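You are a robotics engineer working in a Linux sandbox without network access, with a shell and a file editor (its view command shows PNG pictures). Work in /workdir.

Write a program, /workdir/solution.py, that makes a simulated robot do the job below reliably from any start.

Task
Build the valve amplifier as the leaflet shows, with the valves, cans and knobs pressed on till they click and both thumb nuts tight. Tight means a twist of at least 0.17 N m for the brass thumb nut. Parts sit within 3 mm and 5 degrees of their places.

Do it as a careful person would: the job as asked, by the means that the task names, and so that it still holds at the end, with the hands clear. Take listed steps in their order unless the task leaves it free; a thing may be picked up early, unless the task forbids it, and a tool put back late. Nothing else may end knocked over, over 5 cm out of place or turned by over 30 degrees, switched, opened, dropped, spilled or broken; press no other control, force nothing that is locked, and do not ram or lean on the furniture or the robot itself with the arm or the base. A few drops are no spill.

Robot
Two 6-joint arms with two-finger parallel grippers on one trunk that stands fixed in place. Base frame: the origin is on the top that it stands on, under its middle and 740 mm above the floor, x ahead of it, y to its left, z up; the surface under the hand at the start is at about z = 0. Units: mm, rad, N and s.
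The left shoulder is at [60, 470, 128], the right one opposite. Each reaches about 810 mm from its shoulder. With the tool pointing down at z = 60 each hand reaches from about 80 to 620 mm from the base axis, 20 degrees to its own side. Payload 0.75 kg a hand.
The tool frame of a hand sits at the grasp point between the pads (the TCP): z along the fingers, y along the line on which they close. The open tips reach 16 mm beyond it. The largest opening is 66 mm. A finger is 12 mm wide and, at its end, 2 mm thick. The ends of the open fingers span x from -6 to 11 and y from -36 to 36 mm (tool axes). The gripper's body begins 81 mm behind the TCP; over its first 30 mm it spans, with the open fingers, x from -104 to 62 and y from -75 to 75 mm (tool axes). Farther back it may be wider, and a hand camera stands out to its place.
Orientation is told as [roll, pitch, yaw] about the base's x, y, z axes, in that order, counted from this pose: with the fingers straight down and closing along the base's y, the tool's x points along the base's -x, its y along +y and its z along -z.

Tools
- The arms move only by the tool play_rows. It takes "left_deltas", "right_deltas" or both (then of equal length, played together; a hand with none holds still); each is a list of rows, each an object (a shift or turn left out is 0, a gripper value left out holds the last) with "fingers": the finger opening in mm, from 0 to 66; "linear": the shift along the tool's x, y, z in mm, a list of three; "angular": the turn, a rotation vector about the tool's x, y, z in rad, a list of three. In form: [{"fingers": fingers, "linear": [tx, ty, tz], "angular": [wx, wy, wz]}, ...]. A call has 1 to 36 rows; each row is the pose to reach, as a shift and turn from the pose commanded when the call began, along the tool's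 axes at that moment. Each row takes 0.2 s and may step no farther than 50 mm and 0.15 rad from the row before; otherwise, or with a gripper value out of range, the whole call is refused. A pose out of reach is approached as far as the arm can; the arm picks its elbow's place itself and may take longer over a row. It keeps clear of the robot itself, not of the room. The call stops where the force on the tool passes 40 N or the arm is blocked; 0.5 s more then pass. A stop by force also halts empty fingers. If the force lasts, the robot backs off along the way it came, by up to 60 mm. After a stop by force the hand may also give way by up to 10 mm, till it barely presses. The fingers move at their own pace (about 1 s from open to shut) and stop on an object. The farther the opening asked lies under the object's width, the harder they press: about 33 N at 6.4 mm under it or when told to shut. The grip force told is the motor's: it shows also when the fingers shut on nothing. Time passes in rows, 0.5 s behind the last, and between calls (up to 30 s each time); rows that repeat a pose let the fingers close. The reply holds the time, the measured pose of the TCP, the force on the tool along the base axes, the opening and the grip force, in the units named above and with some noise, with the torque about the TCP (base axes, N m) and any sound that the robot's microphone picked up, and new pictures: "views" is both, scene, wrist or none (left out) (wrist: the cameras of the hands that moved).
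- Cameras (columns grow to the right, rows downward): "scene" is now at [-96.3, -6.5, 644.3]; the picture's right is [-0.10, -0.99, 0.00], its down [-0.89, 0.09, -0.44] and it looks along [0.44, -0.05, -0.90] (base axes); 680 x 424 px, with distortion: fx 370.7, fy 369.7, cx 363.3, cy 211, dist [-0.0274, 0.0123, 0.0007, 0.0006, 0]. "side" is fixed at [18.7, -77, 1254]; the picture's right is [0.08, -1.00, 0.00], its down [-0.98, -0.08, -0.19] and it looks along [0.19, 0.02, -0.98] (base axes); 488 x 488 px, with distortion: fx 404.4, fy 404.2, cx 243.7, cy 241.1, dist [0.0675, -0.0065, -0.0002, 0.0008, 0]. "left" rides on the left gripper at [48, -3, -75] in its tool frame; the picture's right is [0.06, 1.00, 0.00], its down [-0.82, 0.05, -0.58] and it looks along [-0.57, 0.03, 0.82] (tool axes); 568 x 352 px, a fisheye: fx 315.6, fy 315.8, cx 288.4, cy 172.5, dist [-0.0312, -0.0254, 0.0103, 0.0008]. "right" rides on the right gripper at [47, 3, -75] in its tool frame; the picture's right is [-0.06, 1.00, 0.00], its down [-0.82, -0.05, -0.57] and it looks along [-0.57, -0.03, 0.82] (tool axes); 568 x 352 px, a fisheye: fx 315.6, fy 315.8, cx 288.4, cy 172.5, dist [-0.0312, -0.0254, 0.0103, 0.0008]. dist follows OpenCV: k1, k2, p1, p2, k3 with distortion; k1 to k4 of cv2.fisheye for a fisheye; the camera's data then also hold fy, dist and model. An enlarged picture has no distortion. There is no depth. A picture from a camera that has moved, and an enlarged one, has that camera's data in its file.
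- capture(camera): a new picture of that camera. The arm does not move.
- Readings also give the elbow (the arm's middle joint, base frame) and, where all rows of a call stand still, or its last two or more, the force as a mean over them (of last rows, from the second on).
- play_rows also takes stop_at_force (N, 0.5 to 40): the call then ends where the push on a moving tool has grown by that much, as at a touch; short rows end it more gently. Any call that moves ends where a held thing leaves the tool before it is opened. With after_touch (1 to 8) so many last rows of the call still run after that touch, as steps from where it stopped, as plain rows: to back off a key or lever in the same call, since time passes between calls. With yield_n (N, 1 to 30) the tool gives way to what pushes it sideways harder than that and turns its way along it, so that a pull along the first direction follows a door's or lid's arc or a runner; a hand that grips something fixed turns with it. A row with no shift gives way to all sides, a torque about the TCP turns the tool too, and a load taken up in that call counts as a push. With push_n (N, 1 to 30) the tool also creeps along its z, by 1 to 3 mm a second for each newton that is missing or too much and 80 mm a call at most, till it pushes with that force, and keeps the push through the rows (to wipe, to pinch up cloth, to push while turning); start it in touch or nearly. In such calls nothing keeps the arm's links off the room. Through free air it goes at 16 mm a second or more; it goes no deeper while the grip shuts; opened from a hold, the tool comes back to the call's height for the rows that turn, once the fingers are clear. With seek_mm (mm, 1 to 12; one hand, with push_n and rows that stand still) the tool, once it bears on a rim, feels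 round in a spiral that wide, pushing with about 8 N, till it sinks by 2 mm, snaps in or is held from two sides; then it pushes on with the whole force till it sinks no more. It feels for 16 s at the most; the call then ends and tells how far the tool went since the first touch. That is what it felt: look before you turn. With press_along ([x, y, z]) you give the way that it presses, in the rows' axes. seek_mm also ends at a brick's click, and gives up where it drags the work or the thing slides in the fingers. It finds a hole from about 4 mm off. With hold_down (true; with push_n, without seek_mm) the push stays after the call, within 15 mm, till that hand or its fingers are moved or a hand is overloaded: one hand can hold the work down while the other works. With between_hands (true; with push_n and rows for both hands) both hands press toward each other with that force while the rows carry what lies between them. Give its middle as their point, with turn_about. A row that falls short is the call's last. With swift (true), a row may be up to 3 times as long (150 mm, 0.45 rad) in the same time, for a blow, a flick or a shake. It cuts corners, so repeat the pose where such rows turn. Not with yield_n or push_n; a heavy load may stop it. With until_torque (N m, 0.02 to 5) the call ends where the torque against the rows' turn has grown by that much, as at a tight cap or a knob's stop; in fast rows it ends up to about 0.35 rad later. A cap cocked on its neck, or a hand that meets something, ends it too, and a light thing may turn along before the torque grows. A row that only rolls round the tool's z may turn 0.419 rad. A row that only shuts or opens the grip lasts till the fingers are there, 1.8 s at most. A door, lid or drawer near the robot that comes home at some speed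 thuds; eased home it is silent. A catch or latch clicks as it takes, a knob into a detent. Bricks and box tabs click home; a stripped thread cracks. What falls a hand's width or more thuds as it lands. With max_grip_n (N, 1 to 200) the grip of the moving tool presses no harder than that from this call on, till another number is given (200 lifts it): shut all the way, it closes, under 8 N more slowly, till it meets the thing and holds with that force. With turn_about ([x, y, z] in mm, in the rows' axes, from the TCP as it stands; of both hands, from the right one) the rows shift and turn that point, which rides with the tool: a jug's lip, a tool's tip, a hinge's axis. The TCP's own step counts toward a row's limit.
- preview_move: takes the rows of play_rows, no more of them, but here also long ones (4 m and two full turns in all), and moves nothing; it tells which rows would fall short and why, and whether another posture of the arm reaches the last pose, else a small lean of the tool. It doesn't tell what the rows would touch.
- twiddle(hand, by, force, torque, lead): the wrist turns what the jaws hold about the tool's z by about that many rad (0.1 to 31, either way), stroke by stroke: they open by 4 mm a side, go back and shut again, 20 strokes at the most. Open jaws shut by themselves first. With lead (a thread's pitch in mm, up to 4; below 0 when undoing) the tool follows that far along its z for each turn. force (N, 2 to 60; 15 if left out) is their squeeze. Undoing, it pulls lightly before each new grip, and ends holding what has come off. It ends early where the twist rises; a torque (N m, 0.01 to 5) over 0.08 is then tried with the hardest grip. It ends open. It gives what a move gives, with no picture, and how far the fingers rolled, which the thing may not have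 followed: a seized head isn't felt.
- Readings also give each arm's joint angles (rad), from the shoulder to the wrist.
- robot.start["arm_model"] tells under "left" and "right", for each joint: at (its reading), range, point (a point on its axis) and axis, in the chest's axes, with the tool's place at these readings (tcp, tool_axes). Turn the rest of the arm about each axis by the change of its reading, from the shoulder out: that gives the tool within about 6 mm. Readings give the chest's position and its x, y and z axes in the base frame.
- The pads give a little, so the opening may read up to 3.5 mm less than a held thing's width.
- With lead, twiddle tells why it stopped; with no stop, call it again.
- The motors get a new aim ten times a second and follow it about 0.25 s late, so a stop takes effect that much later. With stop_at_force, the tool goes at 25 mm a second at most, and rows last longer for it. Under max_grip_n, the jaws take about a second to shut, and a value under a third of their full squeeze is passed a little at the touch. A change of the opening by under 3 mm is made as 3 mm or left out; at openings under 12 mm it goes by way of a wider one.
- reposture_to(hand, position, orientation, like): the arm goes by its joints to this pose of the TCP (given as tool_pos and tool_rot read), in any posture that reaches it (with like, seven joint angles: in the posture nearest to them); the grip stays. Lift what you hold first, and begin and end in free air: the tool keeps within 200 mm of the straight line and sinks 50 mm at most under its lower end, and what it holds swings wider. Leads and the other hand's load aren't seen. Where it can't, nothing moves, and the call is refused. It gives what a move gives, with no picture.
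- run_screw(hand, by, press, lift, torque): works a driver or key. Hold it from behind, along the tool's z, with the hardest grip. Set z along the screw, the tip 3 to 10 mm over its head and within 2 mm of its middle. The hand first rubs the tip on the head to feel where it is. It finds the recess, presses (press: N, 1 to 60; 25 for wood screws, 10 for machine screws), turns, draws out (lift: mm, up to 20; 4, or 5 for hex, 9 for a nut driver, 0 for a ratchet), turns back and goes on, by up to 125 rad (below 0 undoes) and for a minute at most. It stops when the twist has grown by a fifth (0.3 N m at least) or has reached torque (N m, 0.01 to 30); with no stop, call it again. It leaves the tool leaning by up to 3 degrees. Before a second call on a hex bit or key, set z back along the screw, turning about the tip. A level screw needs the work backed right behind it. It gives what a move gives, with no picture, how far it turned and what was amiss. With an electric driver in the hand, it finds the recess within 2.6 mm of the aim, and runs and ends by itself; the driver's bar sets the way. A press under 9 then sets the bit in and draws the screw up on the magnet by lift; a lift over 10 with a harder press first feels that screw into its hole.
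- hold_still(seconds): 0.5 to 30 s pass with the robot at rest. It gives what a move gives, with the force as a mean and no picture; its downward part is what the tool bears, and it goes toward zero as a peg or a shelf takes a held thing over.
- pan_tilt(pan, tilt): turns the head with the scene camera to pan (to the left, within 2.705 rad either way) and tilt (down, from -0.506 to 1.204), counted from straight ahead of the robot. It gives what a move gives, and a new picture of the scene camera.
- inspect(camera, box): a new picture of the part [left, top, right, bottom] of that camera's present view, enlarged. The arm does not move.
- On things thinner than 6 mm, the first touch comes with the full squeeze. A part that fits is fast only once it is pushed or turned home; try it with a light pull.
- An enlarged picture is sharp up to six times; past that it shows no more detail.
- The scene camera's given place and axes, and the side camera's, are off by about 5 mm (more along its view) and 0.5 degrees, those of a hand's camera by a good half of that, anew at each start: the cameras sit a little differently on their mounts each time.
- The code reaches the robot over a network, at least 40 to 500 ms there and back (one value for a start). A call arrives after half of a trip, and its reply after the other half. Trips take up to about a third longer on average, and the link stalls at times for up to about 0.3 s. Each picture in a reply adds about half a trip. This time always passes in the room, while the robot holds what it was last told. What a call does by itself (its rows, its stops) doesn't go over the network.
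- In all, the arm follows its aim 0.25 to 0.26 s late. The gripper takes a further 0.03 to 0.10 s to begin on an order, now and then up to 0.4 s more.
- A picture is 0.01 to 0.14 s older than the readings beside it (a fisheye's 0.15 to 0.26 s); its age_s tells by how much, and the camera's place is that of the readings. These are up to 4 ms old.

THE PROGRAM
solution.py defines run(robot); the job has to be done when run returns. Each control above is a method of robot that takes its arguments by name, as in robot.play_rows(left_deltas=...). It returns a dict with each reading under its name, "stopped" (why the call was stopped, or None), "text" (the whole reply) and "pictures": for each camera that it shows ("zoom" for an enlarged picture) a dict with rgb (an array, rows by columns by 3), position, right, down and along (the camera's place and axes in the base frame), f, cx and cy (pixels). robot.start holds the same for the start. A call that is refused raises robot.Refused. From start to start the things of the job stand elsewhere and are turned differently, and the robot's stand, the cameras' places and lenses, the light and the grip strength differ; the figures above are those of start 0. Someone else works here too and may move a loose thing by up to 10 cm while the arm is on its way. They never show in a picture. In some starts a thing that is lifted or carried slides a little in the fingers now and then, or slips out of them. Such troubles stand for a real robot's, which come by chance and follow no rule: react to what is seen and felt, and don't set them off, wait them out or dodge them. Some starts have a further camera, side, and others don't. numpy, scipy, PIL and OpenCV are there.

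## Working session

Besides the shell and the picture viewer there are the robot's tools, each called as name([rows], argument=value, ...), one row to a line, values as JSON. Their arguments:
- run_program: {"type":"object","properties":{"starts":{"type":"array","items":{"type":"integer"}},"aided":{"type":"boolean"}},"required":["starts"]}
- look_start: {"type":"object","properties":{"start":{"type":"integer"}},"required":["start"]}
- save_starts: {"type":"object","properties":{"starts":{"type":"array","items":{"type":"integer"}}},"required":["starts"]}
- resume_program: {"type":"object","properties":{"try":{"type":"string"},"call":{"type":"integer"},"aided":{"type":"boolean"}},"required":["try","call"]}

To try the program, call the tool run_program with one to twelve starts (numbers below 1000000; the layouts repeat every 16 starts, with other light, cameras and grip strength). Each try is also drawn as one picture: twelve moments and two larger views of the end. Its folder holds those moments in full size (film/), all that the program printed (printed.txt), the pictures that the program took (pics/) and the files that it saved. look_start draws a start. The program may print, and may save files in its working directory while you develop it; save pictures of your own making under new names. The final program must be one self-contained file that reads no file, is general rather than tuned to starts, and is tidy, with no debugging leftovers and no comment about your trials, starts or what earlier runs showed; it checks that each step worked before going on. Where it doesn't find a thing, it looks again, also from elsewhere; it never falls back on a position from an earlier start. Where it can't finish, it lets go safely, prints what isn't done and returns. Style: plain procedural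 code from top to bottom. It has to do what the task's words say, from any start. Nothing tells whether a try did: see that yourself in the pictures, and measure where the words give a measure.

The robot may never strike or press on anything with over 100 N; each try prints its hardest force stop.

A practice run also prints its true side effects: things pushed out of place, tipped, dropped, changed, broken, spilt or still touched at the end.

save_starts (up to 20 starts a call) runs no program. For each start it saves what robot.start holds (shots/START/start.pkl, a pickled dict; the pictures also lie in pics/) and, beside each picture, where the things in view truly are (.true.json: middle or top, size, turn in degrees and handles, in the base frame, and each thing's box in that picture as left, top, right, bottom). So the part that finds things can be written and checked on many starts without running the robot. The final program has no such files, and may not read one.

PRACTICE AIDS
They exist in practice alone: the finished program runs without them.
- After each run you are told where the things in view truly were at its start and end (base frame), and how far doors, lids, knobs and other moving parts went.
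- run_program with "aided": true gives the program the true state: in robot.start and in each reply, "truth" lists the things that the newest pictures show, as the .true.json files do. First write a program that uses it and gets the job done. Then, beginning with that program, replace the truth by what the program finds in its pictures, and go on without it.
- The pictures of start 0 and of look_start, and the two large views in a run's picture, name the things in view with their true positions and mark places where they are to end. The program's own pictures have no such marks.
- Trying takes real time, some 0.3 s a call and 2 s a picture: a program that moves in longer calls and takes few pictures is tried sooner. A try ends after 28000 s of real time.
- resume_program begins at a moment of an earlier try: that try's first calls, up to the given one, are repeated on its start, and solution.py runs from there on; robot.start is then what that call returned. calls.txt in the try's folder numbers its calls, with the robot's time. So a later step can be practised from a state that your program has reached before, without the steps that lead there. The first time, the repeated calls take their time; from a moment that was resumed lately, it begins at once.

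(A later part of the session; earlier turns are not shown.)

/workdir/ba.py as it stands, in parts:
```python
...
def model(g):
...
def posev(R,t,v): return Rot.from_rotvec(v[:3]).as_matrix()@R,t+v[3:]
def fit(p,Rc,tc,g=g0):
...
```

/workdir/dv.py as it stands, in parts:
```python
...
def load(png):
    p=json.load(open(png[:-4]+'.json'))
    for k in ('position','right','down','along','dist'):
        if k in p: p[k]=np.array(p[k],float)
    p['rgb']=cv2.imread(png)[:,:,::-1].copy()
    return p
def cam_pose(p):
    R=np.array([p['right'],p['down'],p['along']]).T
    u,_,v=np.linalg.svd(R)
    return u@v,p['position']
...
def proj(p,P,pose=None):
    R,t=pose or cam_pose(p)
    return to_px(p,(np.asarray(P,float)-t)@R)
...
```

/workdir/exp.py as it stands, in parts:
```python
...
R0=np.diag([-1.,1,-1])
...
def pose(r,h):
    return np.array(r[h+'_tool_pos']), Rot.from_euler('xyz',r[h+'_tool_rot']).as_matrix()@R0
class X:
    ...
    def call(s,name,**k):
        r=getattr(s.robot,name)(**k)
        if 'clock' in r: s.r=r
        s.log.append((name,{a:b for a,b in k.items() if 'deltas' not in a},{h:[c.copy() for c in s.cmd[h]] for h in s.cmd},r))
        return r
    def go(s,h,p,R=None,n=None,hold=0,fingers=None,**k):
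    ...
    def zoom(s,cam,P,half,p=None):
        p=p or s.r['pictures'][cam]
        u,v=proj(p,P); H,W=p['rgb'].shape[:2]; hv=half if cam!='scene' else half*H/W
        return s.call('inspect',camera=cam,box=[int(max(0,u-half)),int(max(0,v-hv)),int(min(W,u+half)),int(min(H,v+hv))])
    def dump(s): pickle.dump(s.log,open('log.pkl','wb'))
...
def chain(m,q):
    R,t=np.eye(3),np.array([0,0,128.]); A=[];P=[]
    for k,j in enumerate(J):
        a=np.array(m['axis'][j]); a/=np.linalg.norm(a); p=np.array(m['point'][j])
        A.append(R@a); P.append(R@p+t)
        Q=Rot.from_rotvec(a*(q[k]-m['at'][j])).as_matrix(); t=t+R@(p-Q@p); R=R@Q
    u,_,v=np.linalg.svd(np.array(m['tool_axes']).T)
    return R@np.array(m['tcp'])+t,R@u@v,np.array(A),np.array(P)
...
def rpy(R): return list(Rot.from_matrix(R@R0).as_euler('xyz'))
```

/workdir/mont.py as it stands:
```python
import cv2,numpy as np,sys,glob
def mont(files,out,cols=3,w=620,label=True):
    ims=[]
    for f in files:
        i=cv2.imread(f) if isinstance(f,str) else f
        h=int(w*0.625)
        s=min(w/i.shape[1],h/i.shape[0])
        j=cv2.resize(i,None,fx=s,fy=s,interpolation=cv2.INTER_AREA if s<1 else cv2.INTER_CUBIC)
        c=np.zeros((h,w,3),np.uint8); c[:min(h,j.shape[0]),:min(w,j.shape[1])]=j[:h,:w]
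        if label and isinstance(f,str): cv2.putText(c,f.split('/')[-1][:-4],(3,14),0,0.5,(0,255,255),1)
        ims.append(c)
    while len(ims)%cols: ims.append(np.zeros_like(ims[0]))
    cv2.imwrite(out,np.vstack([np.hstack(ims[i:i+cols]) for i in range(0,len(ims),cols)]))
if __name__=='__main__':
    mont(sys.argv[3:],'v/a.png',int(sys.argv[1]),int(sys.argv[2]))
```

run_program(starts=[1,6,13,10], aided=true)

```text
start 1: the program ran to its end; ended at 172 s after 181 calls; force stops 0; side effects: none; picture: runs/006_start1/film.png
truly, at the start (base frame, mm): amplifier chassis middle [315.0, -150.0, 57.0], turned -90.0 degrees; valve guard middle [479.0, -157.0, 19.0], turned -94.0 degrees; output transformer middle [283.0, -392.0, 25.0], turned 19.0 degrees; valve shield middle [583.0, -433.0, 33.0], turned 173.0 degrees; guard spacer middle [99.0, -230.0, 26.0], turned -61.0 degrees; output transformer middle [470.0, -503.0, 25.0], turned -172.0 degrees; valve shield middle [229.0, -459.0, 33.0], turned -176.0 degrees; guard spacer middle [354.0, -446.0, 26.0], turned 21.0 degrees; rectifier valve middle [80.0, -95.0, 16.0], turned 90.0 degrees; capacitor can middle [179.0, 96.0, 15.0], turned -47.0 degrees; capacitor can middle [488.0, 82.0, 20.0], turned -4.0 degrees; input valve middle [148.0, 227.0, 14.0], turned 138.0 degrees; input valve middle [425.0, 280.0, 15.0], turned -110.0 degrees; power valve middle [169.0, -22.0, 45.0], turned 164.0 degrees; power valve middle [530.0, 159.0, 15.0], turned 89.0 degrees; brass thumb nut middle [447.0, -375.0, 7.0], turned -110.0 degrees
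truly, at the end (base frame, mm): amplifier chassis middle [315.0, -150.0, 57.0], turned -90.0 degrees; valve guard middle [479.0, -157.0, 19.0], turned -94.0 degrees; output transformer middle [283.0, -392.0, 25.0], turned 19.0 degrees; valve shield middle [583.0, -433.0, 33.0], turned 173.0 degrees; guard spacer middle [99.0, -230.0, 26.0], turned -61.0 degrees; output transformer middle [470.0, -503.0, 25.0], turned -172.0 degrees; valve shield middle [229.0, -459.0, 33.0], turned -176.0 degrees; guard spacer middle [354.0, -446.0, 26.0], turned 21.0 degrees; rectifier valve middle [80.0, -95.0, 16.0], turned 90.0 degrees; capacitor can middle [179.0, 96.0, 15.0], turned -47.0 degrees; capacitor can middle [488.0, 82.0, 20.0], turned -4.0 degrees; input valve middle [148.0, 227.0, 14.0], turned 138.0 degrees; input valve middle [425.0, 280.0, 15.0], turned -110.0 degrees; power valve middle [169.0, -22.0, 45.0], turned 164.0 degrees; power valve middle [530.0, 159.0, 15.0], turned 89.0 degrees; brass thumb nut middle [447.0, -375.0, 7.0], turned -110.0 degrees
no
no
no
no

start 6: the program ran to its end; ended at 130 s after 180 calls; force stops 0; side effects: none; picture: runs/006_start6/film.png
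truly, at the start (base frame, mm): amplifier chassis middle [315.0, -100.0, 57.0], turned -90.0 degrees; valve guard middle [475.0, -70.0, 19.0], turned -89.0 degrees; output transformer middle [469.0, -341.0, 25.0], turned 42.0 degrees; valve shield middle [326.0, -352.0, 33.0], turned 139.0 degrees; guard spacer middle [455.0, -423.0, 26.0], turned 20.0 degrees; output transformer middle [492.0, -492.0, 25.0], turned -44.0 degrees; valve shield middle [299.0, -424.0, 33.0], turned 164.0 degrees; guard spacer middle [397.0, -431.0, 26.0], turned -90.0 degrees; rectifier valve middle [376.0, 327.0, 16.0], turned 11.0 degrees; capacitor can middle [372.0, 128.0, 43.0], turned 178.0 degrees; capacitor can middle [213.0, 263.0, 15.0], turned 98.0 degrees; input valve middle [508.0, 296.0, 15.0], turned -164.0 degrees; input valve middle [113.0, 93.0, 15.0], turned -117.0 degrees; power valve middle [194.0, 146.0, 15.0], turned 102.0 degrees; power valve middle [565.0, 150.0, 15.0], turned -44.0 degrees; brass thumb nut middle [618.0, -407.0, 7.0], turned 3.0 degrees
truly, at the end (base frame, mm): amplifier chassis middle [315.0, -100.0, 57.0], turned -90.0 degrees; valve guard middle [475.0, -70.0, 19.0], turned -89.0 degrees; output transformer middle [469.0, -341.0, 25.0], turned 42.0 degrees; valve shield middle [326.0, -352.0, 33.0], turned 139.0 degrees; guard spacer middle [455.0, -423.0, 26.0], turned 20.0 degrees; output transformer middle [492.0, -492.0, 25.0], turned -44.0 degrees; valve shield middle [299.0, -424.0, 33.0], turned 164.0 degrees; guard spacer middle [397.0, -431.0, 26.0], turned -90.0 degrees; rectifier valve middle [376.0, 327.0, 16.0], turned 11.0 degrees; capacitor can middle [372.0, 128.0, 43.0], turned 178.0 degrees; capacitor can middle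 [213.0, 263.0, 15.0], turned 98.0 degrees; input valve middle [508.0, 296.0, 15.0], turned -164.0 degrees; input valve middle [113.0, 93.0, 15.0], turned -117.0 degrees; power valve middle [194.0, 146.0, 15.0], turned 102.0 degrees; power valve middle [565.0, 150.0, 15.0], turned -44.0 degrees; brass thumb nut middle [618.0, -407.0, 7.0], turned 3.0 degrees

start 13: the program ran to its end; ended at 143 s after 180 calls; force stops 0; side effects: none; picture: runs/006_start13/film.png
truly, at the start (base frame, mm): amplifier chassis middle [247.0, -119.0, 57.0], turned -88.0 degrees; valve guard middle [398.0, -104.0, 19.0], turned -89.0 degrees; output transformer middle [539.0, -362.0, 25.0], turned -171.0 degrees; valve shield middle [322.0, -391.0, 33.0], turned 177.0 degrees; guard spacer middle [199.0, -442.0, 26.0], turned 86.0 degrees; output transformer middle [397.0, -411.0, 25.0], turned -89.0 degrees; valve shield middle [357.0, -491.0, 33.0], turned -130.0 degrees; guard spacer middle [381.0, -306.0, 26.0], turned 174.0 degrees; rectifier valve middle [69.0, 102.0, 16.0], turned 89.0 degrees; capacitor can middle [229.0, 335.0, 15.0], turned 108.0 degrees; capacitor can middle [440.0, 100.0, 15.0], turned 101.0 degrees; input valve middle [489.0, 172.0, 15.0], turned 177.0 degrees; input valve middle [510.0, 253.0, 15.0], turned -141.0 degrees; power valve middle [329.0, 320.0, 15.0], turned 176.0 degrees; power valve middle [120.0, 264.0, 15.0], turned 123.0 degrees; brass thumb nut middle [207.0, -387.0, 7.0], turned -7.0 degrees
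truly, at the end (base frame, mm): amplifier chassis middle [247.0, -119.0, 57.0], turned -88.0 degrees; valve guard middle [398.0, -104.0, 19.0], turned -89.0 degrees; output transformer middle [539.0, -362.0, 25.0], turned -171.0 degrees; valve shield middle [322.0, -391.0, 33.0], turned 177.0 degrees; guard spacer middle [199.0, -442.0, 26.0], turned 86.0 degrees; output transformer middle [397.0, -411.0, 25.0], turned -89.0 degrees; valve shield middle [357.0, -491.0, 33.0], turned -130.0 degrees; guard spacer middle [381.0, -306.0, 26.0], turned 174.0 degrees; rectifier valve middle [69.0, 102.0, 16.0], turned 89.0 degrees; capacitor can middle [229.0, 335.0, 15.0], turned 108.0 degrees; capacitor can middle [440.0, 100.0, 15.0], turned 101.0 degrees; input valve middle [489.0, 172.0, 15.0], turned 177.0 degrees; input valve middle [510.0, 253.0, 15.0], turned -141.0 degrees; power valve middle [329.0, 320.0, 15.0], turned 176.0 degrees; power valve middle [120.0, 264.0, 15.0], turned 123.0 degrees; brass thumb nut middle [207.0, -387.0, 7.0], turned -7.0 degrees

start 10: the program ran to its end; ended at 132 s after 180 calls; force stops 0; side effects: none; picture: runs/006_start10/film.png
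truly, at the start (base frame, mm): amplifier chassis middle [313.0, -98.0, 57.0], turned -86.0 degrees; valve guard middle [479.0, -99.0, 19.0], turned -89.0 degrees; output transformer middle [437.0, -341.0, 25.0], turned -37.0 degrees; valve shield middle [262.0, -471.0, 33.0], turned -174.0 degrees; guard spacer middle [192.0, -429.0, 26.0], turned -23.0 degrees; output transformer middle [301.0, -380.0, 25.0], turned 147.0 degrees; valve shield middle [587.0, -457.0, 33.0], turned -104.0 degrees; guard spacer middle [165.0, -347.0, 26.0], turned -48.0 degrees; rectifier valve middle [401.0, 332.0, 16.0], turned 44.0 degrees; capacitor can middle [232.0, 292.0, 15.0], turned 53.0 degrees; capacitor can middle [496.0, 277.0, 15.0], turned -89.0 degrees; input valve middle [593.0, 235.0, 15.0], turned 164.0 degrees; input valve middle [439.0, 195.0, 42.0], turned 78.0 degrees; power valve middle [497.0, 136.0, 15.0], turned 118.0 degrees; power valve middle [210.0, 163.0, 15.0], turned -119.0 degrees; brass thumb nut middle [96.0, -311.0, 7.0], turned 158.0 degrees
truly, at the end (base frame, mm): amplifier chassis middle [313.0, -98.0, 57.0], turned -86.0 degrees; valve guard middle [479.0, -99.0, 19.0], turned -89.0 degrees; output transformer middle [437.0, -341.0, 25.0], turned -37.0 degrees; valve shield middle [262.0, -471.0, 33.0], turned -174.0 degrees; guard spacer middle [192.0, -429.0, 26.0], turned -23.0 degrees; output transformer middle [301.0, -380.0, 25.0], turned 147.0 degrees; valve shield middle [587.0, -457.0, 33.0], turned -104.0 degrees; guard spacer middle [165.0, -347.0, 26.0], turned -48.0 degrees; rectifier valve middle [401.0, 332.0, 16.0], turned 44.0 degrees; capacitor can middle [232.0, 292.0, 15.0], turned 53.0 degrees; capacitor can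 middle [496.0, 277.0, 15.0], turned -89.0 degrees; input valve middle [593.0, 235.0, 15.0], turned 164.0 degrees; input valve middle [439.0, 195.0, 42.0], turned 78.0 degrees; power valve middle [497.0, 136.0, 15.0], turned 118.0 degrees; power valve middle [210.0, 163.0, 15.0], turned -119.0 degrees; brass thumb nut middle [96.0, -311.0, 7.0], turned 158.0 degrees
```

```bash
cd /workdir; ls -la --time-style=full-iso runs/006*/{solution.py,log.pkl}; df -h /workdir | tail -1; cat > ba4.py <<'E'
from ba import *
from exp import pose
g1=np.array([30,88,-6,52,64,56.2,8.73,49.4,-69.1,18.77,42])
out={}
for run in ('006_start1','006_start6','006_start13','006_start10'):
    log=pickle.load(open(f'runs/{run}/log.pkl','rb'))
    st=pickle.load(open(f'shots/{run[9:]}/start.pkl','rb'))
    ch=json.load(open(f'shots/{run[9:]}/pics/000_scene.true.json'))['things'][0]; tc=np.array(ch['centre'][:2]+[0.]); Rc=Rot.from_euler('z',ch['yaw'],degrees=True).as_matrix()
    for i,(n,k,c,r) in enumerate(log):
        if 'right_tool_pos' in r: last=r
        if n=='inspect' and k['camera']!='scene':
            h=k['camera']; p=r['pictures']['zoom']
            try: f=fit(p,Rc,tc,g1)
            except Exception as e: f=None
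            if f and len(f['idx'])>25 and f['res']<0.2:
                R,t=posev(f['R0'],f['t0'],f['v']); R,t=Rc@R,Rc@t+tc
                f.update(R=R,t=t,q=np.array(last[h+'_joint angles']),tool=pose(last,h),Rc=Rc,tc=tc,m=st['arm_model'][h],P=model(g1)[1][f['idx']],F=last[h+'_contact_force'])
                p.pop('rgb'); out.setdefault((run,h),[]).append(f)
print({k:len(v) for k,v in out.items()})
pickle.dump(out,open('v/poses.pkl','wb'))
E
python3 ba4.py
cat > ba5.py <<'E'
from dv import *
import pickle
from exp import chain,J
from scipy.optimize import least_squares
D=pickle.load(open('v/poses.pkl','rb'))
def pred(f,x,mode):
    c,Q,A,P=f['ch']; R,t=cam_pose(f['p'])
    masses=[(P[2]*.5+P[1]*.5,0.8,2),(P[3],0.7,3),(c-Q[:,2]*125-Q[:,0]*8,0.9,6)]
    tau=np.array([sum(np.cross(p-P[j],[0,0,-9.8e-3*m])@A[j] for p,m,n in masses if j<n) for j in range(6)])
    dq=x[:6]+x[6:12]*tau*0.01
    f['tau']=tau
    t=t+Q@x[12:15]; R=Rot.from_rotvec(Q@x[15:18]).as_matrix()@R
    for j in range(5,-1,-1):
        G=Rot.from_rotvec(A[j]*dq[j]).as_matrix(); R=G@R; t=G@(t-P[j])+P[j]
    G=Rot.from_rotvec([0,0,x[20]]).as_matrix()
    return G@R,G@(t-f['tc'])+f['tc']+[x[18],x[19],x[21]]
sig=np.r_[[0.05]*6,[3]*6,[3]*3,[0.006]*3,0.4,0.4,0.006,5]
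for k,F in D.items():
    for f in F: f['ch']=chain(f['m'],f['q'][J])
    def res(x):
        return np.r_[np.concatenate([(proj(f['p'],f['P']@f['Rc'].T+f['tc'],pred(f,x,0))-f['U']).ravel()/np.sqrt(len(f['P'])) for f in F])/1.0,x/sig]
    s=least_squares(res,np.zeros(22),x_scale=sig,loss='soft_l1'); x=s.x
    E=[]
    for f in F:
        R,t=pred(f,x,0); G=f['R']@R.T; c=f['tc']+[0,0,50]
        E.append(np.r_[np.degrees(Rot.from_matrix(G).as_rotvec()),G@(c-t)+f['t']-c])
    print(k,len(F),'dq',np.degrees(x[:6]),'c',x[6:12],'mount',x[12:15],np.degrees(x[15:18]),'z',x[21].round(1),'\n   rms',np.sqrt((np.array(E)**2).mean(0)))
E
python3 ba5.py
```

```text
-rw-r--r-- 1 agent agent 70562289 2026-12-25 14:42:28.463717955 +0000 runs/006_start1/log.pkl
-rw-r--r-- 1 agent agent     2192 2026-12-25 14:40:14.340540219 +0000 runs/006_start1/solution.py
-rw-r--r-- 1 agent agent 69692175 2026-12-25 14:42:17.847718432 +0000 runs/006_start10/log.pkl
-rw-r--r-- 1 agent agent     2192 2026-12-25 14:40:15.638090698 +0000 runs/006_start10/solution.py
-rw-r--r-- 1 agent agent 69692333 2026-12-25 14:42:20.899718295 +0000 runs/006_start13/log.pkl
-rw-r--r-- 1 agent agent     2192 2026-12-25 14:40:15.886752989 +0000 runs/006_start13/solution.py
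-rw-r--r-- 1 agent agent 69692407 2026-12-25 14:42:15.295718547 +0000 runs/006_start6/log.pkl
-rw-r--r-- 1 agent agent     2192 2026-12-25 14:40:15.759114445 +0000 runs/006_start6/solution.py
/dev/vda        252G  2.1G   80G   3% /
{('006_start1', 'right'): 22, ('006_start1', 'left'): 22, ('006_start6', 'right'): 21, ('006_start6', 'left'): 22, ('006_start13', 'right'): 22, ('006_start13', 'left'): 21, ('006_start10', 'right'): 15, ('006_start10', 'left'): 22}
('006_start1', 'right') 22 dq [-0.6   0.19 -0.69 -0.29  0.81  2.08] c [ 0.    0.01  0.24 -0.03  0.18 -0.64] mount [ 0.1   0.12 -0.83] [0.01 0.02 0.03] z -1.7 
   rms [0.05 0.08 0.03 0.19 0.19 0.33]
('006_start1', 'left') 22 dq [-0.7  -0.14  1.24  2.16 -1.06  1.33] c [ 0.    0.04 -0.26 -0.11  0.45 -0.28] mount [-1.74 -0.41 -1.56] [-0.08 -0.06 -0.  ] z -2.6 
   rms [0.2  0.52 0.14 0.28 0.51 0.54]
('006_start6', 'right') 21 dq [-0.51  0.91 -0.75 -0.75  1.58  0.8 ] c [ 0.   -0.1   0.14 -0.35  0.48  0.25] mount [1.97 1.43 2.33] [ 0.08 -0.11 -0.  ] z -1.4 
   rms [0.16 0.2  0.03 0.2  0.21 0.27]
('006_start6', 'left') 22 dq [-0.63  0.52 -1.16  0.84  0.94  2.81] c [ 0.   -0.05  0.27 -0.07 -0.13 -0.17] mount [ 2.08 -1.8   1.83] [-0.19  0.2  -0.02] z -2.4 
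   rms [0.08 0.07 0.03 0.2  0.29 0.36]
('006_start13', 'right') 22 dq [-0.43  0.24  0.51 -0.48 -0.14  6.06] c [-0.   -0.04 -0.12 -0.08  0.31  0.66] mount [-0.37 -1.14  3.24] [0.13 0.13 0.06] z -1.8 
   rms [0.15 0.22 0.03 0.15 0.17 0.22]
('006_start13', 'left') 21 dq [-0.57  0.1   0.04  0.44  0.82  0.16] c [ 0.   -0.03 -0.01  0.01  0.11 -0.19] mount [-0.62 -0.6   2.66] [-0.17 -0.06  0.  ] z -2.0 
   rms [0.08 0.05 0.03 0.14 0.27 0.27]
('006_start10', 'right') 15 dq [ 3.75  0.71 -1.03 -8.53 -1.84 -1.32] c [-0.   -0.01  0.17  0.14 -0.33  0.83] mount [ 2.4  -0.22 -0.07] [ 0.15  0.12 -0.02] z -3.2 
   rms [0.18 0.28 0.08 0.27 0.4  0.66]
('006_start10', 'left') 22 dq [ 0.27  0.48 -0.54 -0.83 -0.4   1.21] c [ 0.   -0.04  0.08  0.04 -0.01  0.67] mount [-5.33 -2.08  2.69] [-0.25  0.21  0.01] z -2.6 
   rms [0.08 0.14 0.04 0.12 0.17 0.23]
```

```bash
cd /workdir; cat > ba5.py <<'E'
from dv import *
import pickle
from exp import chain,J
from scipy.optimize import least_squares
D=pickle.load(open('v/poses.pkl','rb'))
def pred(f,x,mode):
    c,Q,A,P=f['ch']; R,t=cam_pose(f['p'])
    dq=x[:6]
    t=t+Q@x[12:15]; R=Rot.from_rotvec(Q@x[15:18]).as_matrix()@R
    for j in range(5,-1,-1):
        G=Rot.from_rotvec(A[j]*dq[j]).as_matrix(); R=G@R; t=G@(t-P[j])+P[j]
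    G=Rot.from_rotvec([0,0,x[20]]).as_matrix()
    return G@R,G@(t-f['tc'])+f['tc']+f['Rc']@[x[18],x[19],x[21]]
sig=np.r_[[0.05]*6,[3]*6,[3]*3,[0.006]*3,5,5,0.004,5]
import sys
for k,F in D.items():
    for f in F:
        f['ch']=c,Q,A,P=chain(f['m'],f['q'][J])
        masses=[(P[2]*.5+P[1]*.5,0.8,2),(P[3],0.7,3),(c-Q[:,2]*125-Q[:,0]*8,0.9,6)]
        f['tau']=np.array([sum(np.cross(p-P[j],[0,0,-9.8e-3*m])@A[j] for p,m,n in masses if j<n) for j in range(6)])
    def res(x):
        return np.r_[np.concatenate([(proj(f['p'],f['P']@f['Rc'].T+f['tc'],pred(f,x,0))-f['U']).ravel()/np.sqrt(len(f['P'])) for f in F])/1.0,x/sig]
    s=least_squares(res,np.zeros(22),x_scale=sig,loss='soft_l1'); x=s.x
    E=[]
    for f in F:
        R,t=pred(f,x,0); G=f['R']@R.T; c=f['tc']+[0,0,50]
        E.append(np.r_[np.degrees(Rot.from_matrix(G).as_rotvec()),G@(c-t)+f['t']-c])
        if k[0]=='006_start1' and k[1]=='left' or k==('006_start10','right'):
            d=np.zeros(22); Jm=[]; 
            r0=(proj(f['p'],f['P']@f['Rc'].T+f['tc'],pred(f,x,0))-f['U']).ravel()
            for j in range(6):
                d=np.zeros(22); d[j]=1e-4; Jm.append(((proj(f['p'],f['P']@f['Rc'].T+f['tc'],pred(f,x+d,0))-f['U']).ravel()-r0)/1e-4)
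            print('   ',len(f['P']),'dq',np.degrees(-np.linalg.lstsq(np.array(Jm).T,r0)[0]),'tau',f['tau'][1:],'q',f['q'][J])
    print(k,len(F),'dq',np.degrees(x[:6]),'mount',x[12:15],np.degrees(x[15:18]),'ch',x[18:22],'\n   rms',np.sqrt((np.array(E)**2).mean(0)))
E
python3 ba5.py
```

```text
('006_start1', 'right') 22 dq [-0.02  0.05  0.03 -0.3   0.84  2.07] mount [ 0.19 -0.22 -1.57] [-0.05  0.01  0.03] ch [-1.16  5.18  0.   -3.  ] 
   rms [0.05 0.08 0.02 0.11 0.13 0.13]
    63 dq [ 0.57 -0.41  0.3  -0.65 -0.15  0.53] tau [ 6.03  4.02 -0.15  0.17 -0.02] q [ 0.85  0.15  1.13  0.13  1.58 -1.74]
    78 dq [ 0.62  0.04 -0.07 -0.87  0.15  0.56] tau [ 7.08  4.1   0.07  0.24 -0.03] q [ 1.19  0.32  0.97 -0.22  1.48 -1.5 ]
    74 dq [ 0.88  0.03 -0.04 -1.08  0.11  0.95] tau [ 5.45  4.27  0.02  0.29 -0.03] q [ 1.19  0.    1.43 -0.14  1.27 -1.4 ]
    67 dq [ 0.7  -0.19  0.13 -0.88 -0.22  0.91] tau [ 5.17  4.3  -0.13  0.28 -0.01] q [ 0.99 -0.05  1.67  0.14  1.14 -0.88]
    62 dq [ 0.46 -0.53  0.74 -0.6  -0.44  0.3 ] tau [ 7.85  3.74 -0.18  0.08  0.01] q [ 0.94  0.56  0.6   0.23  1.94 -0.83]
    77 dq [ 0.53  0.11 -0.08 -0.75  0.26  0.56] tau [ 7.5   4.19  0.23  0.16 -0.03] q [ 1.31  0.39  1.15 -0.43  1.43 -0.6 ]
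    73 dq [ 0.26 -0.75  1.05 -0.44 -0.69  0.04] tau [ 8.29  3.89 -0.32  0.02  0.03] q [ 0.76  0.63  0.71  0.48  1.89 -0.45]
    64 dq [ 0.51 -0.06  0.2  -0.67 -0.11  0.46] tau [ 8.29  3.9   0.04  0.09 -0.01] q [ 1.25  0.63  0.62 -0.11  1.86 -0.44]
    77 dq [ 0.54 -0.17  0.26 -0.63 -0.14  0.65] tau [ 6.94  4.11  0.07  0.1  -0.01] q [ 1.16  0.29  1.21 -0.12  1.58 -0.15]
    62 dq [ 0.74  0.03  0.05 -1.03  0.06  0.77] tau [ 6.29  4.36  0.11  0.39 -0.02] q [ 1.3   0.13  1.27 -0.21  1.2  -0.14]
    45 dq [ 0.77 -0.12  0.21 -0.95 -0.33  0.86] tau [ 6.51  4.23 -0.13  0.23  0.01] q [ 1.25  0.2   1.26  0.2   1.42 -0.06]
    66 dq [ 0.38 -0.56  0.5  -0.48 -0.49  0.36] tau [ 6.43  4.29 -0.31  0.23  0.04] q [0.74 0.17 1.38 0.55 1.27 0.07]
    65 dq [ 0.56 -0.65  0.73 -0.59 -0.46  0.44] tau [ 6.6   3.85 -0.12  0.15  0.01] q [0.88 0.28 0.89 0.21 1.85 0.1 ]
    65 dq [ 0.76 -0.45  0.39 -0.58 -0.83  0.68] tau [ 4.3   4.21 -0.37  0.14  0.05] q [ 0.91 -0.18  1.92  0.73  1.16  0.21]
    67 dq [ 0.31 -0.76  0.67 -0.24 -0.59  0.19] tau [ 5.05  4.13 -0.42  0.07  0.05] q [ 0.58 -0.04  1.72  0.74  1.39  0.25]
    73 dq [ 0.83 -0.42  0.48 -0.74 -0.51  0.8 ] tau [ 5.05  4.15 -0.14  0.2   0.02] q [ 1.03 -0.04  1.43  0.28  1.53  0.53]
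    70 dq [ 0.53 -0.02  0.16 -0.89 -0.01  0.56] tau [7.91 4.26 0.21 0.29 0.  ] q [ 1.32  0.46  0.97 -0.28  1.34  0.65]
    58 dq [ 0.93 -0.21  0.35 -1.03 -0.59  1.1 ] tau [ 4.44  4.31 -0.09  0.29  0.03] q [ 1.14 -0.17  1.78  0.25  1.14  0.76]
    62 dq [ 0.63  0.01  0.19 -1.15 -0.28  0.83] tau [7.29 4.41 0.01 0.4  0.03] q [1.33 0.3  1.2  0.07 1.05 0.82]
    68 dq [ 0.63 -0.56  0.51 -0.48 -0.75  0.43] tau [ 4.98  4.14 -0.4   0.12  0.04] q [ 0.76 -0.06  1.55  0.74  1.49  0.92]
    59 dq [ 1.04 -0.03  0.2  -1.06  0.    1.09] tau [5.01 4.22 0.18 0.23 0.01] q [ 1.36 -0.06  1.51 -0.19  1.38  1.07]
    60 dq [ 0.83 -0.02  0.13 -1.45 -0.27  1.12] tau [ 6.62  4.35 -0.05  0.35  0.02] q [1.31 0.19 1.28 0.16 1.02 2.47]
('006_start1', 'left') 22 dq [-0.51  0.22  0.38  2.18 -0.94  1.32] mount [-2.01 -0.22 -1.47] [-0.05 -0.02 -0.01] ch [-2.81  1.61 -0.   -1.7 ] 
   rms [0.16 0.57 0.16 0.19 0.26 0.26]
('006_start6', 'right') 21 dq [ 0.17  0.15  0.06 -0.75  1.63  0.72] mount [2.14 1.2  1.05] [ 0.05 -0.1   0.  ] ch [-0.61  6.62  0.   -2.99] 
   rms [0.07 0.18 0.02 0.09 0.09 0.19]
('006_start6', 'left') 22 dq [-0.32  0.04 -0.21  0.84  0.92  2.86] mount [ 2.31 -2.13  1.39] [-0.24  0.16 -0.02] ch [ 0.44  3.97 -0.   -3.78] 
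   rms [0.05 0.03 0.02 0.14 0.19 0.24]
('006_start13', 'right') 22 dq [ 0.33 -0.01  0.43 -0.49 -0.17  6.08] mount [-0.58 -1.2   2.71] [0.11 0.19 0.06] ch [-0.33  5.46  0.   -2.3 ] 
   rms [0.13 0.22 0.03 0.12 0.12 0.16]
('006_start13', 'left') 21 dq [-0.43 -0.19  0.18  0.46  0.83  0.2 ] mount [-0.64 -0.87  2.18] [-0.21 -0.05  0.01] ch [ 0.71  1.91 -0.   -3.1 ] 
   rms [0.05 0.04 0.02 0.12 0.16 0.19]
    48 dq [ 0.46  0.32 -0.42 -0.6   0.46  0.38] tau [ 5.39  4.31  0.04  0.31 -0.03] q [ 0.87 -0.01  1.48 -0.17  1.16 -1.83]
    55 dq [ 0.14  0.35 -0.55 -0.17  0.4  -0.08] tau [ 5.94  3.9   0.2   0.09 -0.02] q [ 1.02  0.15  1.11 -0.35  1.86 -0.26]
    66 dq [ 0.11  0.11  0.1  -0.12 -0.22  0.08] tau [ 2.75  4.22  0.09  0.2  -0.02] q [ 1.09 -0.44  1.98 -0.17  1.4  -0.24]
    53 dq [ 0.6  -0.3   0.29 -0.31 -0.38  0.48] tau [ 3.84  3.93 -0.25 -0.04  0.03] q [ 0.34 -0.21  1.66  0.38  1.87 -0.14]
    57 dq [ 0.35 -0.1   0.2  -0.19 -0.29  0.32] tau [ 4.22  3.92 -0.2  -0.09  0.02] q [ 0.65 -0.14  1.67  0.33  1.87  0.21]
    58 dq [-0.12  0.13 -0.15  0.04  0.11 -0.12] tau [ 6.56  3.92  0.21 -0.07 -0.02] q [ 1.32  0.26  1.23 -0.29  1.87  0.4 ]
    63 dq [ 0.56 -0.17  0.06 -0.43 -0.2   0.46] tau [ 5.07  3.88 -0.22 -0.05 -0.  ] q [0.61 0.01 1.39 0.46 1.88 1.35]
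    55 dq [ 0.3  -0.14  0.6  -0.44 -0.56  0.31] tau [3.5  4.33 0.1  0.33 0.03] q [ 1.13 -0.34  1.82 -0.05  1.15  1.38]
    64 dq [ 0.15  0.04 -0.12 -0.22  0.03  0.16] tau [ 7.42  3.7  -0.06  0.09  0.01] q [1.   0.47 0.64 0.22 1.91 1.4 ]
    61 dq [ 0.29 -0.19  0.25 -0.35 -0.22  0.18] tau [ 6.87  3.92 -0.14 -0.   -0.  ] q [0.81 0.32 1.04 0.34 1.8  1.55]
    48 dq [ 0.04 -0.03  0.23 -0.12 -0.12  0.18] tau [7.48 3.76 0.12 0.09 0.01] q [ 1.34  0.47  0.68 -0.09  1.83  1.82]
    58 dq [ 0.27  0.02  0.12 -0.34 -0.08  0.22] tau [6.88 3.78 0.04 0.05 0.01] q [1.13 0.35 0.85 0.03 1.83 1.96]
    67 dq [ 0.43 -0.19  0.11 -0.54 -0.18  0.33] tau [ 6.99  3.96 -0.26 -0.03 -0.02] q [0.66 0.33 1.17 0.5  1.63 2.27]
    62 dq [ 0.24  0.3  -0.35 -0.32  0.27  0.19] tau [ 7.34  3.84  0.11 -0.11  0.  ] q [ 1.17  0.43  0.97 -0.11  1.83  2.49]
    65 dq [ 0.28  0.47 -0.68 -0.37  0.42  0.17] tau [ 7.28  3.76  0.07 -0.01  0.01] q [ 1.15  0.43  0.79 -0.08  1.84  2.84]
('006_start10', 'right') 15 dq [ 2.92  0.64 -0.6  -8.54 -1.9  -1.31] mount [ 2.15 -0.33 -0.09] [ 0.12  0.15 -0.02] ch [-4.16 -5.27 -0.   -3.43] 
   rms [0.21 0.26 0.08 0.22 0.39 0.6 ]
('006_start10', 'left') 22 dq [ 0.21  0.13 -0.18 -0.82 -0.4   1.21] mount [-5.43 -2.21  1.99] [-0.27  0.24  0.01] ch [ 1.58 -0.08  0.   -4.18] 
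   rms [0.09 0.12 0.04 0.12 0.16 0.21]
```

```bash
cd /workdir; cat > ba6.py <<'E'
from dv import *
import pickle,itertools
from exp import chain,J
D=pickle.load(open('v/poses.pkl','rb'))
def tw(a,p,c): return np.r_[a*57.3/0.05,np.cross(a,c-p)/0.15]
def tr(a): return np.r_[0,0,0,a/0.15]
for k,F in D.items():
    rows=[];Y=[]
    for f in F:
        c,Q,A,P=chain(f['m'],f['q'][J]); R0,t0=cam_pose(f['p']); o=f['tc']+[0,0,50]
        G=f['R']@R0.T; w=Rot.from_matrix(G).as_rotvec(); mid=(o+G.T@(o-f['t'])+t0)/2
        Y.append(np.r_[w*57.3/0.05,(o-(G.T@(o-f['t'])+t0))/0.15]); o=mid
        masses=[(P[2]*.5+P[1]*.5,0.8,2),(P[3],0.7,3),(c-Q[:,2]*125-Q[:,0]*8,0.9,6)]
        tau=np.array([sum(np.cross(p-P[j],[0,0,-9.8e-3*m])@A[j] for p,m,n in masses if j<n) for j in range(6)])
        d={}
        q=f['q'][J]
        for j in range(6):
            d[f'q{j}']=tw(A[j],P[j],o)/57.3
            d[f'tau{j}']=d[f'q{j}']*tau[j]; d[f'sgn{j}']=d[f'q{j}']*np.sign(tau[j]); d[f'gain{j}']=d[f'q{j}']*q[j]
            d[f'sin{j}']=d[f'q{j}']*np.sin(q[j]); d[f'cos{j}']=d[f'q{j}']*np.cos(q[j])
        for i,n in enumerate('xyz'):
            e=np.eye(3)[i]
            d['mt'+n]=tr(Q[:,i]); d['mr'+n]=tw(Q[:,i],t0,o)/57.3; d['bt'+n]=tr(e); d['br'+n]=tw(e,f['tc'],o)/57.3
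            d['wr'+n]=tw(e,P[4],o)/57.3
        for j in range(5):
            b=np.cross(A[j],A[j+1]) if j!=1 else (P[2]-P[1]); b/=np.linalg.norm(b)
            d[f'tw{j}']=tw(b,P[j+1],o)/57.3; d[f'tb{j}']=tr(b); d[f'ta{j}']=tr(A[j])
        rows.append(d)
    Y=np.concatenate(Y); col={n:np.concatenate([d[n] for d in rows]) for n in rows[0]}
    use=[f'q{j}' for j in range(6)]+['mtx','mty','mtz','mrx','mry','btx','bty','btz','brz']
    def fit(use):
        A=np.array([col[n] for n in use]).T; x=np.linalg.solve(A.T@A+np.eye(len(use))*0.05,A.T@Y); return np.sqrt(((A@x-Y)**2).mean()),x
    o=[fit(use)[0].round(2)]
    for it in range(3):
        b=min((fit(use+[n])[0],n) for n in col if n not in use); use.append(b[1]); o.append((b[1],round(float(b[0]),2)))
    x=fit(use)[1]
    print(k,o,x[-3:],'q',x[:6])
E
python3 ba6.py
```

```text
('006_start1', 'right') [np.float64(0.72), ('bry', 0.68), ('tw3', 0.65), ('cos3', 0.64)] [-0.05 -0.04 -0.12] q [-0.47 -0.02  0.08 -0.2   0.81  2.11]
('006_start1', 'left') [np.float64(3.21), ('bry', 0.97), ('brx', 0.9), ('gain0', 0.86)] [-0.74 -0.18  0.07] q [-0.85  0.58  0.41  2.15 -0.94  1.32]
('006_start6', 'right') [np.float64(1.15), ('bry', 0.74), ('brx', 0.7), ('cos1', 0.67)] [-0.16 -0.09  0.13] q [-0.49 -0.01  0.09 -0.76  1.62  0.76]
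('006_start6', 'left') [np.float64(0.96), ('wrx', 0.9), ('ta4', 0.88), ('tb0', 0.87)] [-0.11  0.27  0.48] q [-0.63  0.02 -0.15  0.82  0.92  2.88]
('006_start13', 'right') [np.float64(1.77), ('bry', 0.75), ('wrz', 0.69), ('brx', 0.65)] [-0.27 -0.05 -0.08] q [-0.32  0.09  0.34 -0.49 -0.14  6.11]
('006_start13', 'left') [np.float64(0.78), ('bry', 0.73), ('tw2', 0.71), ('ta3', 0.69)] [ 0.05 -0.06 -0.39] q [-0.61 -0.23  0.17  0.49  0.86  0.23]
('006_start10', 'right') [np.float64(2.72), ('brx', 1.83), ('tb1', 1.43), ('tw3', 1.3)] [-0.54 -2.04  0.12] q [ 3.68  0.   -0.62 -8.5  -1.73 -1.37]
('006_start10', 'left') [np.float64(1.02), ('bry', 0.8), ('brx', 0.72), ('tw2', 0.7)] [-0.11  0.12  0.03] q [ 0.27  0.11 -0.16 -0.83 -0.42  1.18]
```

```bash
cd /workdir
cat > solution.py <<'E'
import sys; sys.path.insert(0,'/workdir')
from exp import *
def run(robot):
    x=X(robot); x.quiet=True
    def to(h,p,R,q=None):
        q=np.array(x.r[h+'_joint angles']) if q is None else np.insert(q,2,0)
        r=x.call('reposture_to',hand=h,position=list(map(float,p)),orientation=rpy(R),like=list(map(float,q)))
        x.cmd[h]=[np.array(p,float),R]
    for h,s in(('left',1),('right',-1)):
        x.go(h,np.r_[x.cmd[h][0][:2],310],R0); to(h,[260,470*s,300],R0)
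    r=x.call('pan_tilt',pan=-0.1,tilt=0.98); p=r['pictures']['scene']
    uv=proj(p,[[20,-480,0],[20,380,0],[720,-600,60],[720,420,60],[150,-560,60],[150,420,60]]); lo=np.maximum(uv.min(0),0); hi=np.minimum(uv.max(0),[680,424])
    w=(hi-lo)/3
    for j in range(3):
        for i in range(3):
            a=lo+w*[i,j]; x.call('inspect',camera='scene',box=[int(v) for v in np.r_[np.maximum(a-2,0),np.minimum(a+w+2,[680,424])]])
    if robot.start['truth'][0]['centre'][1]==-150:
        a,w=p['along'],p['right']; P=p['position']+a*420-w*60; z=-w
        for yv,f in((p['down'],66),(p['down'],30),(a,30),(-a,30)):
            R=np.c_[np.cross(yv,z),yv,z]
            try: to('right',P,R)
            except robot.Refused as e: print(e); continue
            x.go('right',P,R,hold=5,fingers=f,views='scene')
            x.zoom('scene',P-z*85,110,p); x.zoom('scene',P-z*30,55,p)
    x.log.insert(0,('start',{},{},robot.start)); x.dump()
E
```

```text
(no output)
```

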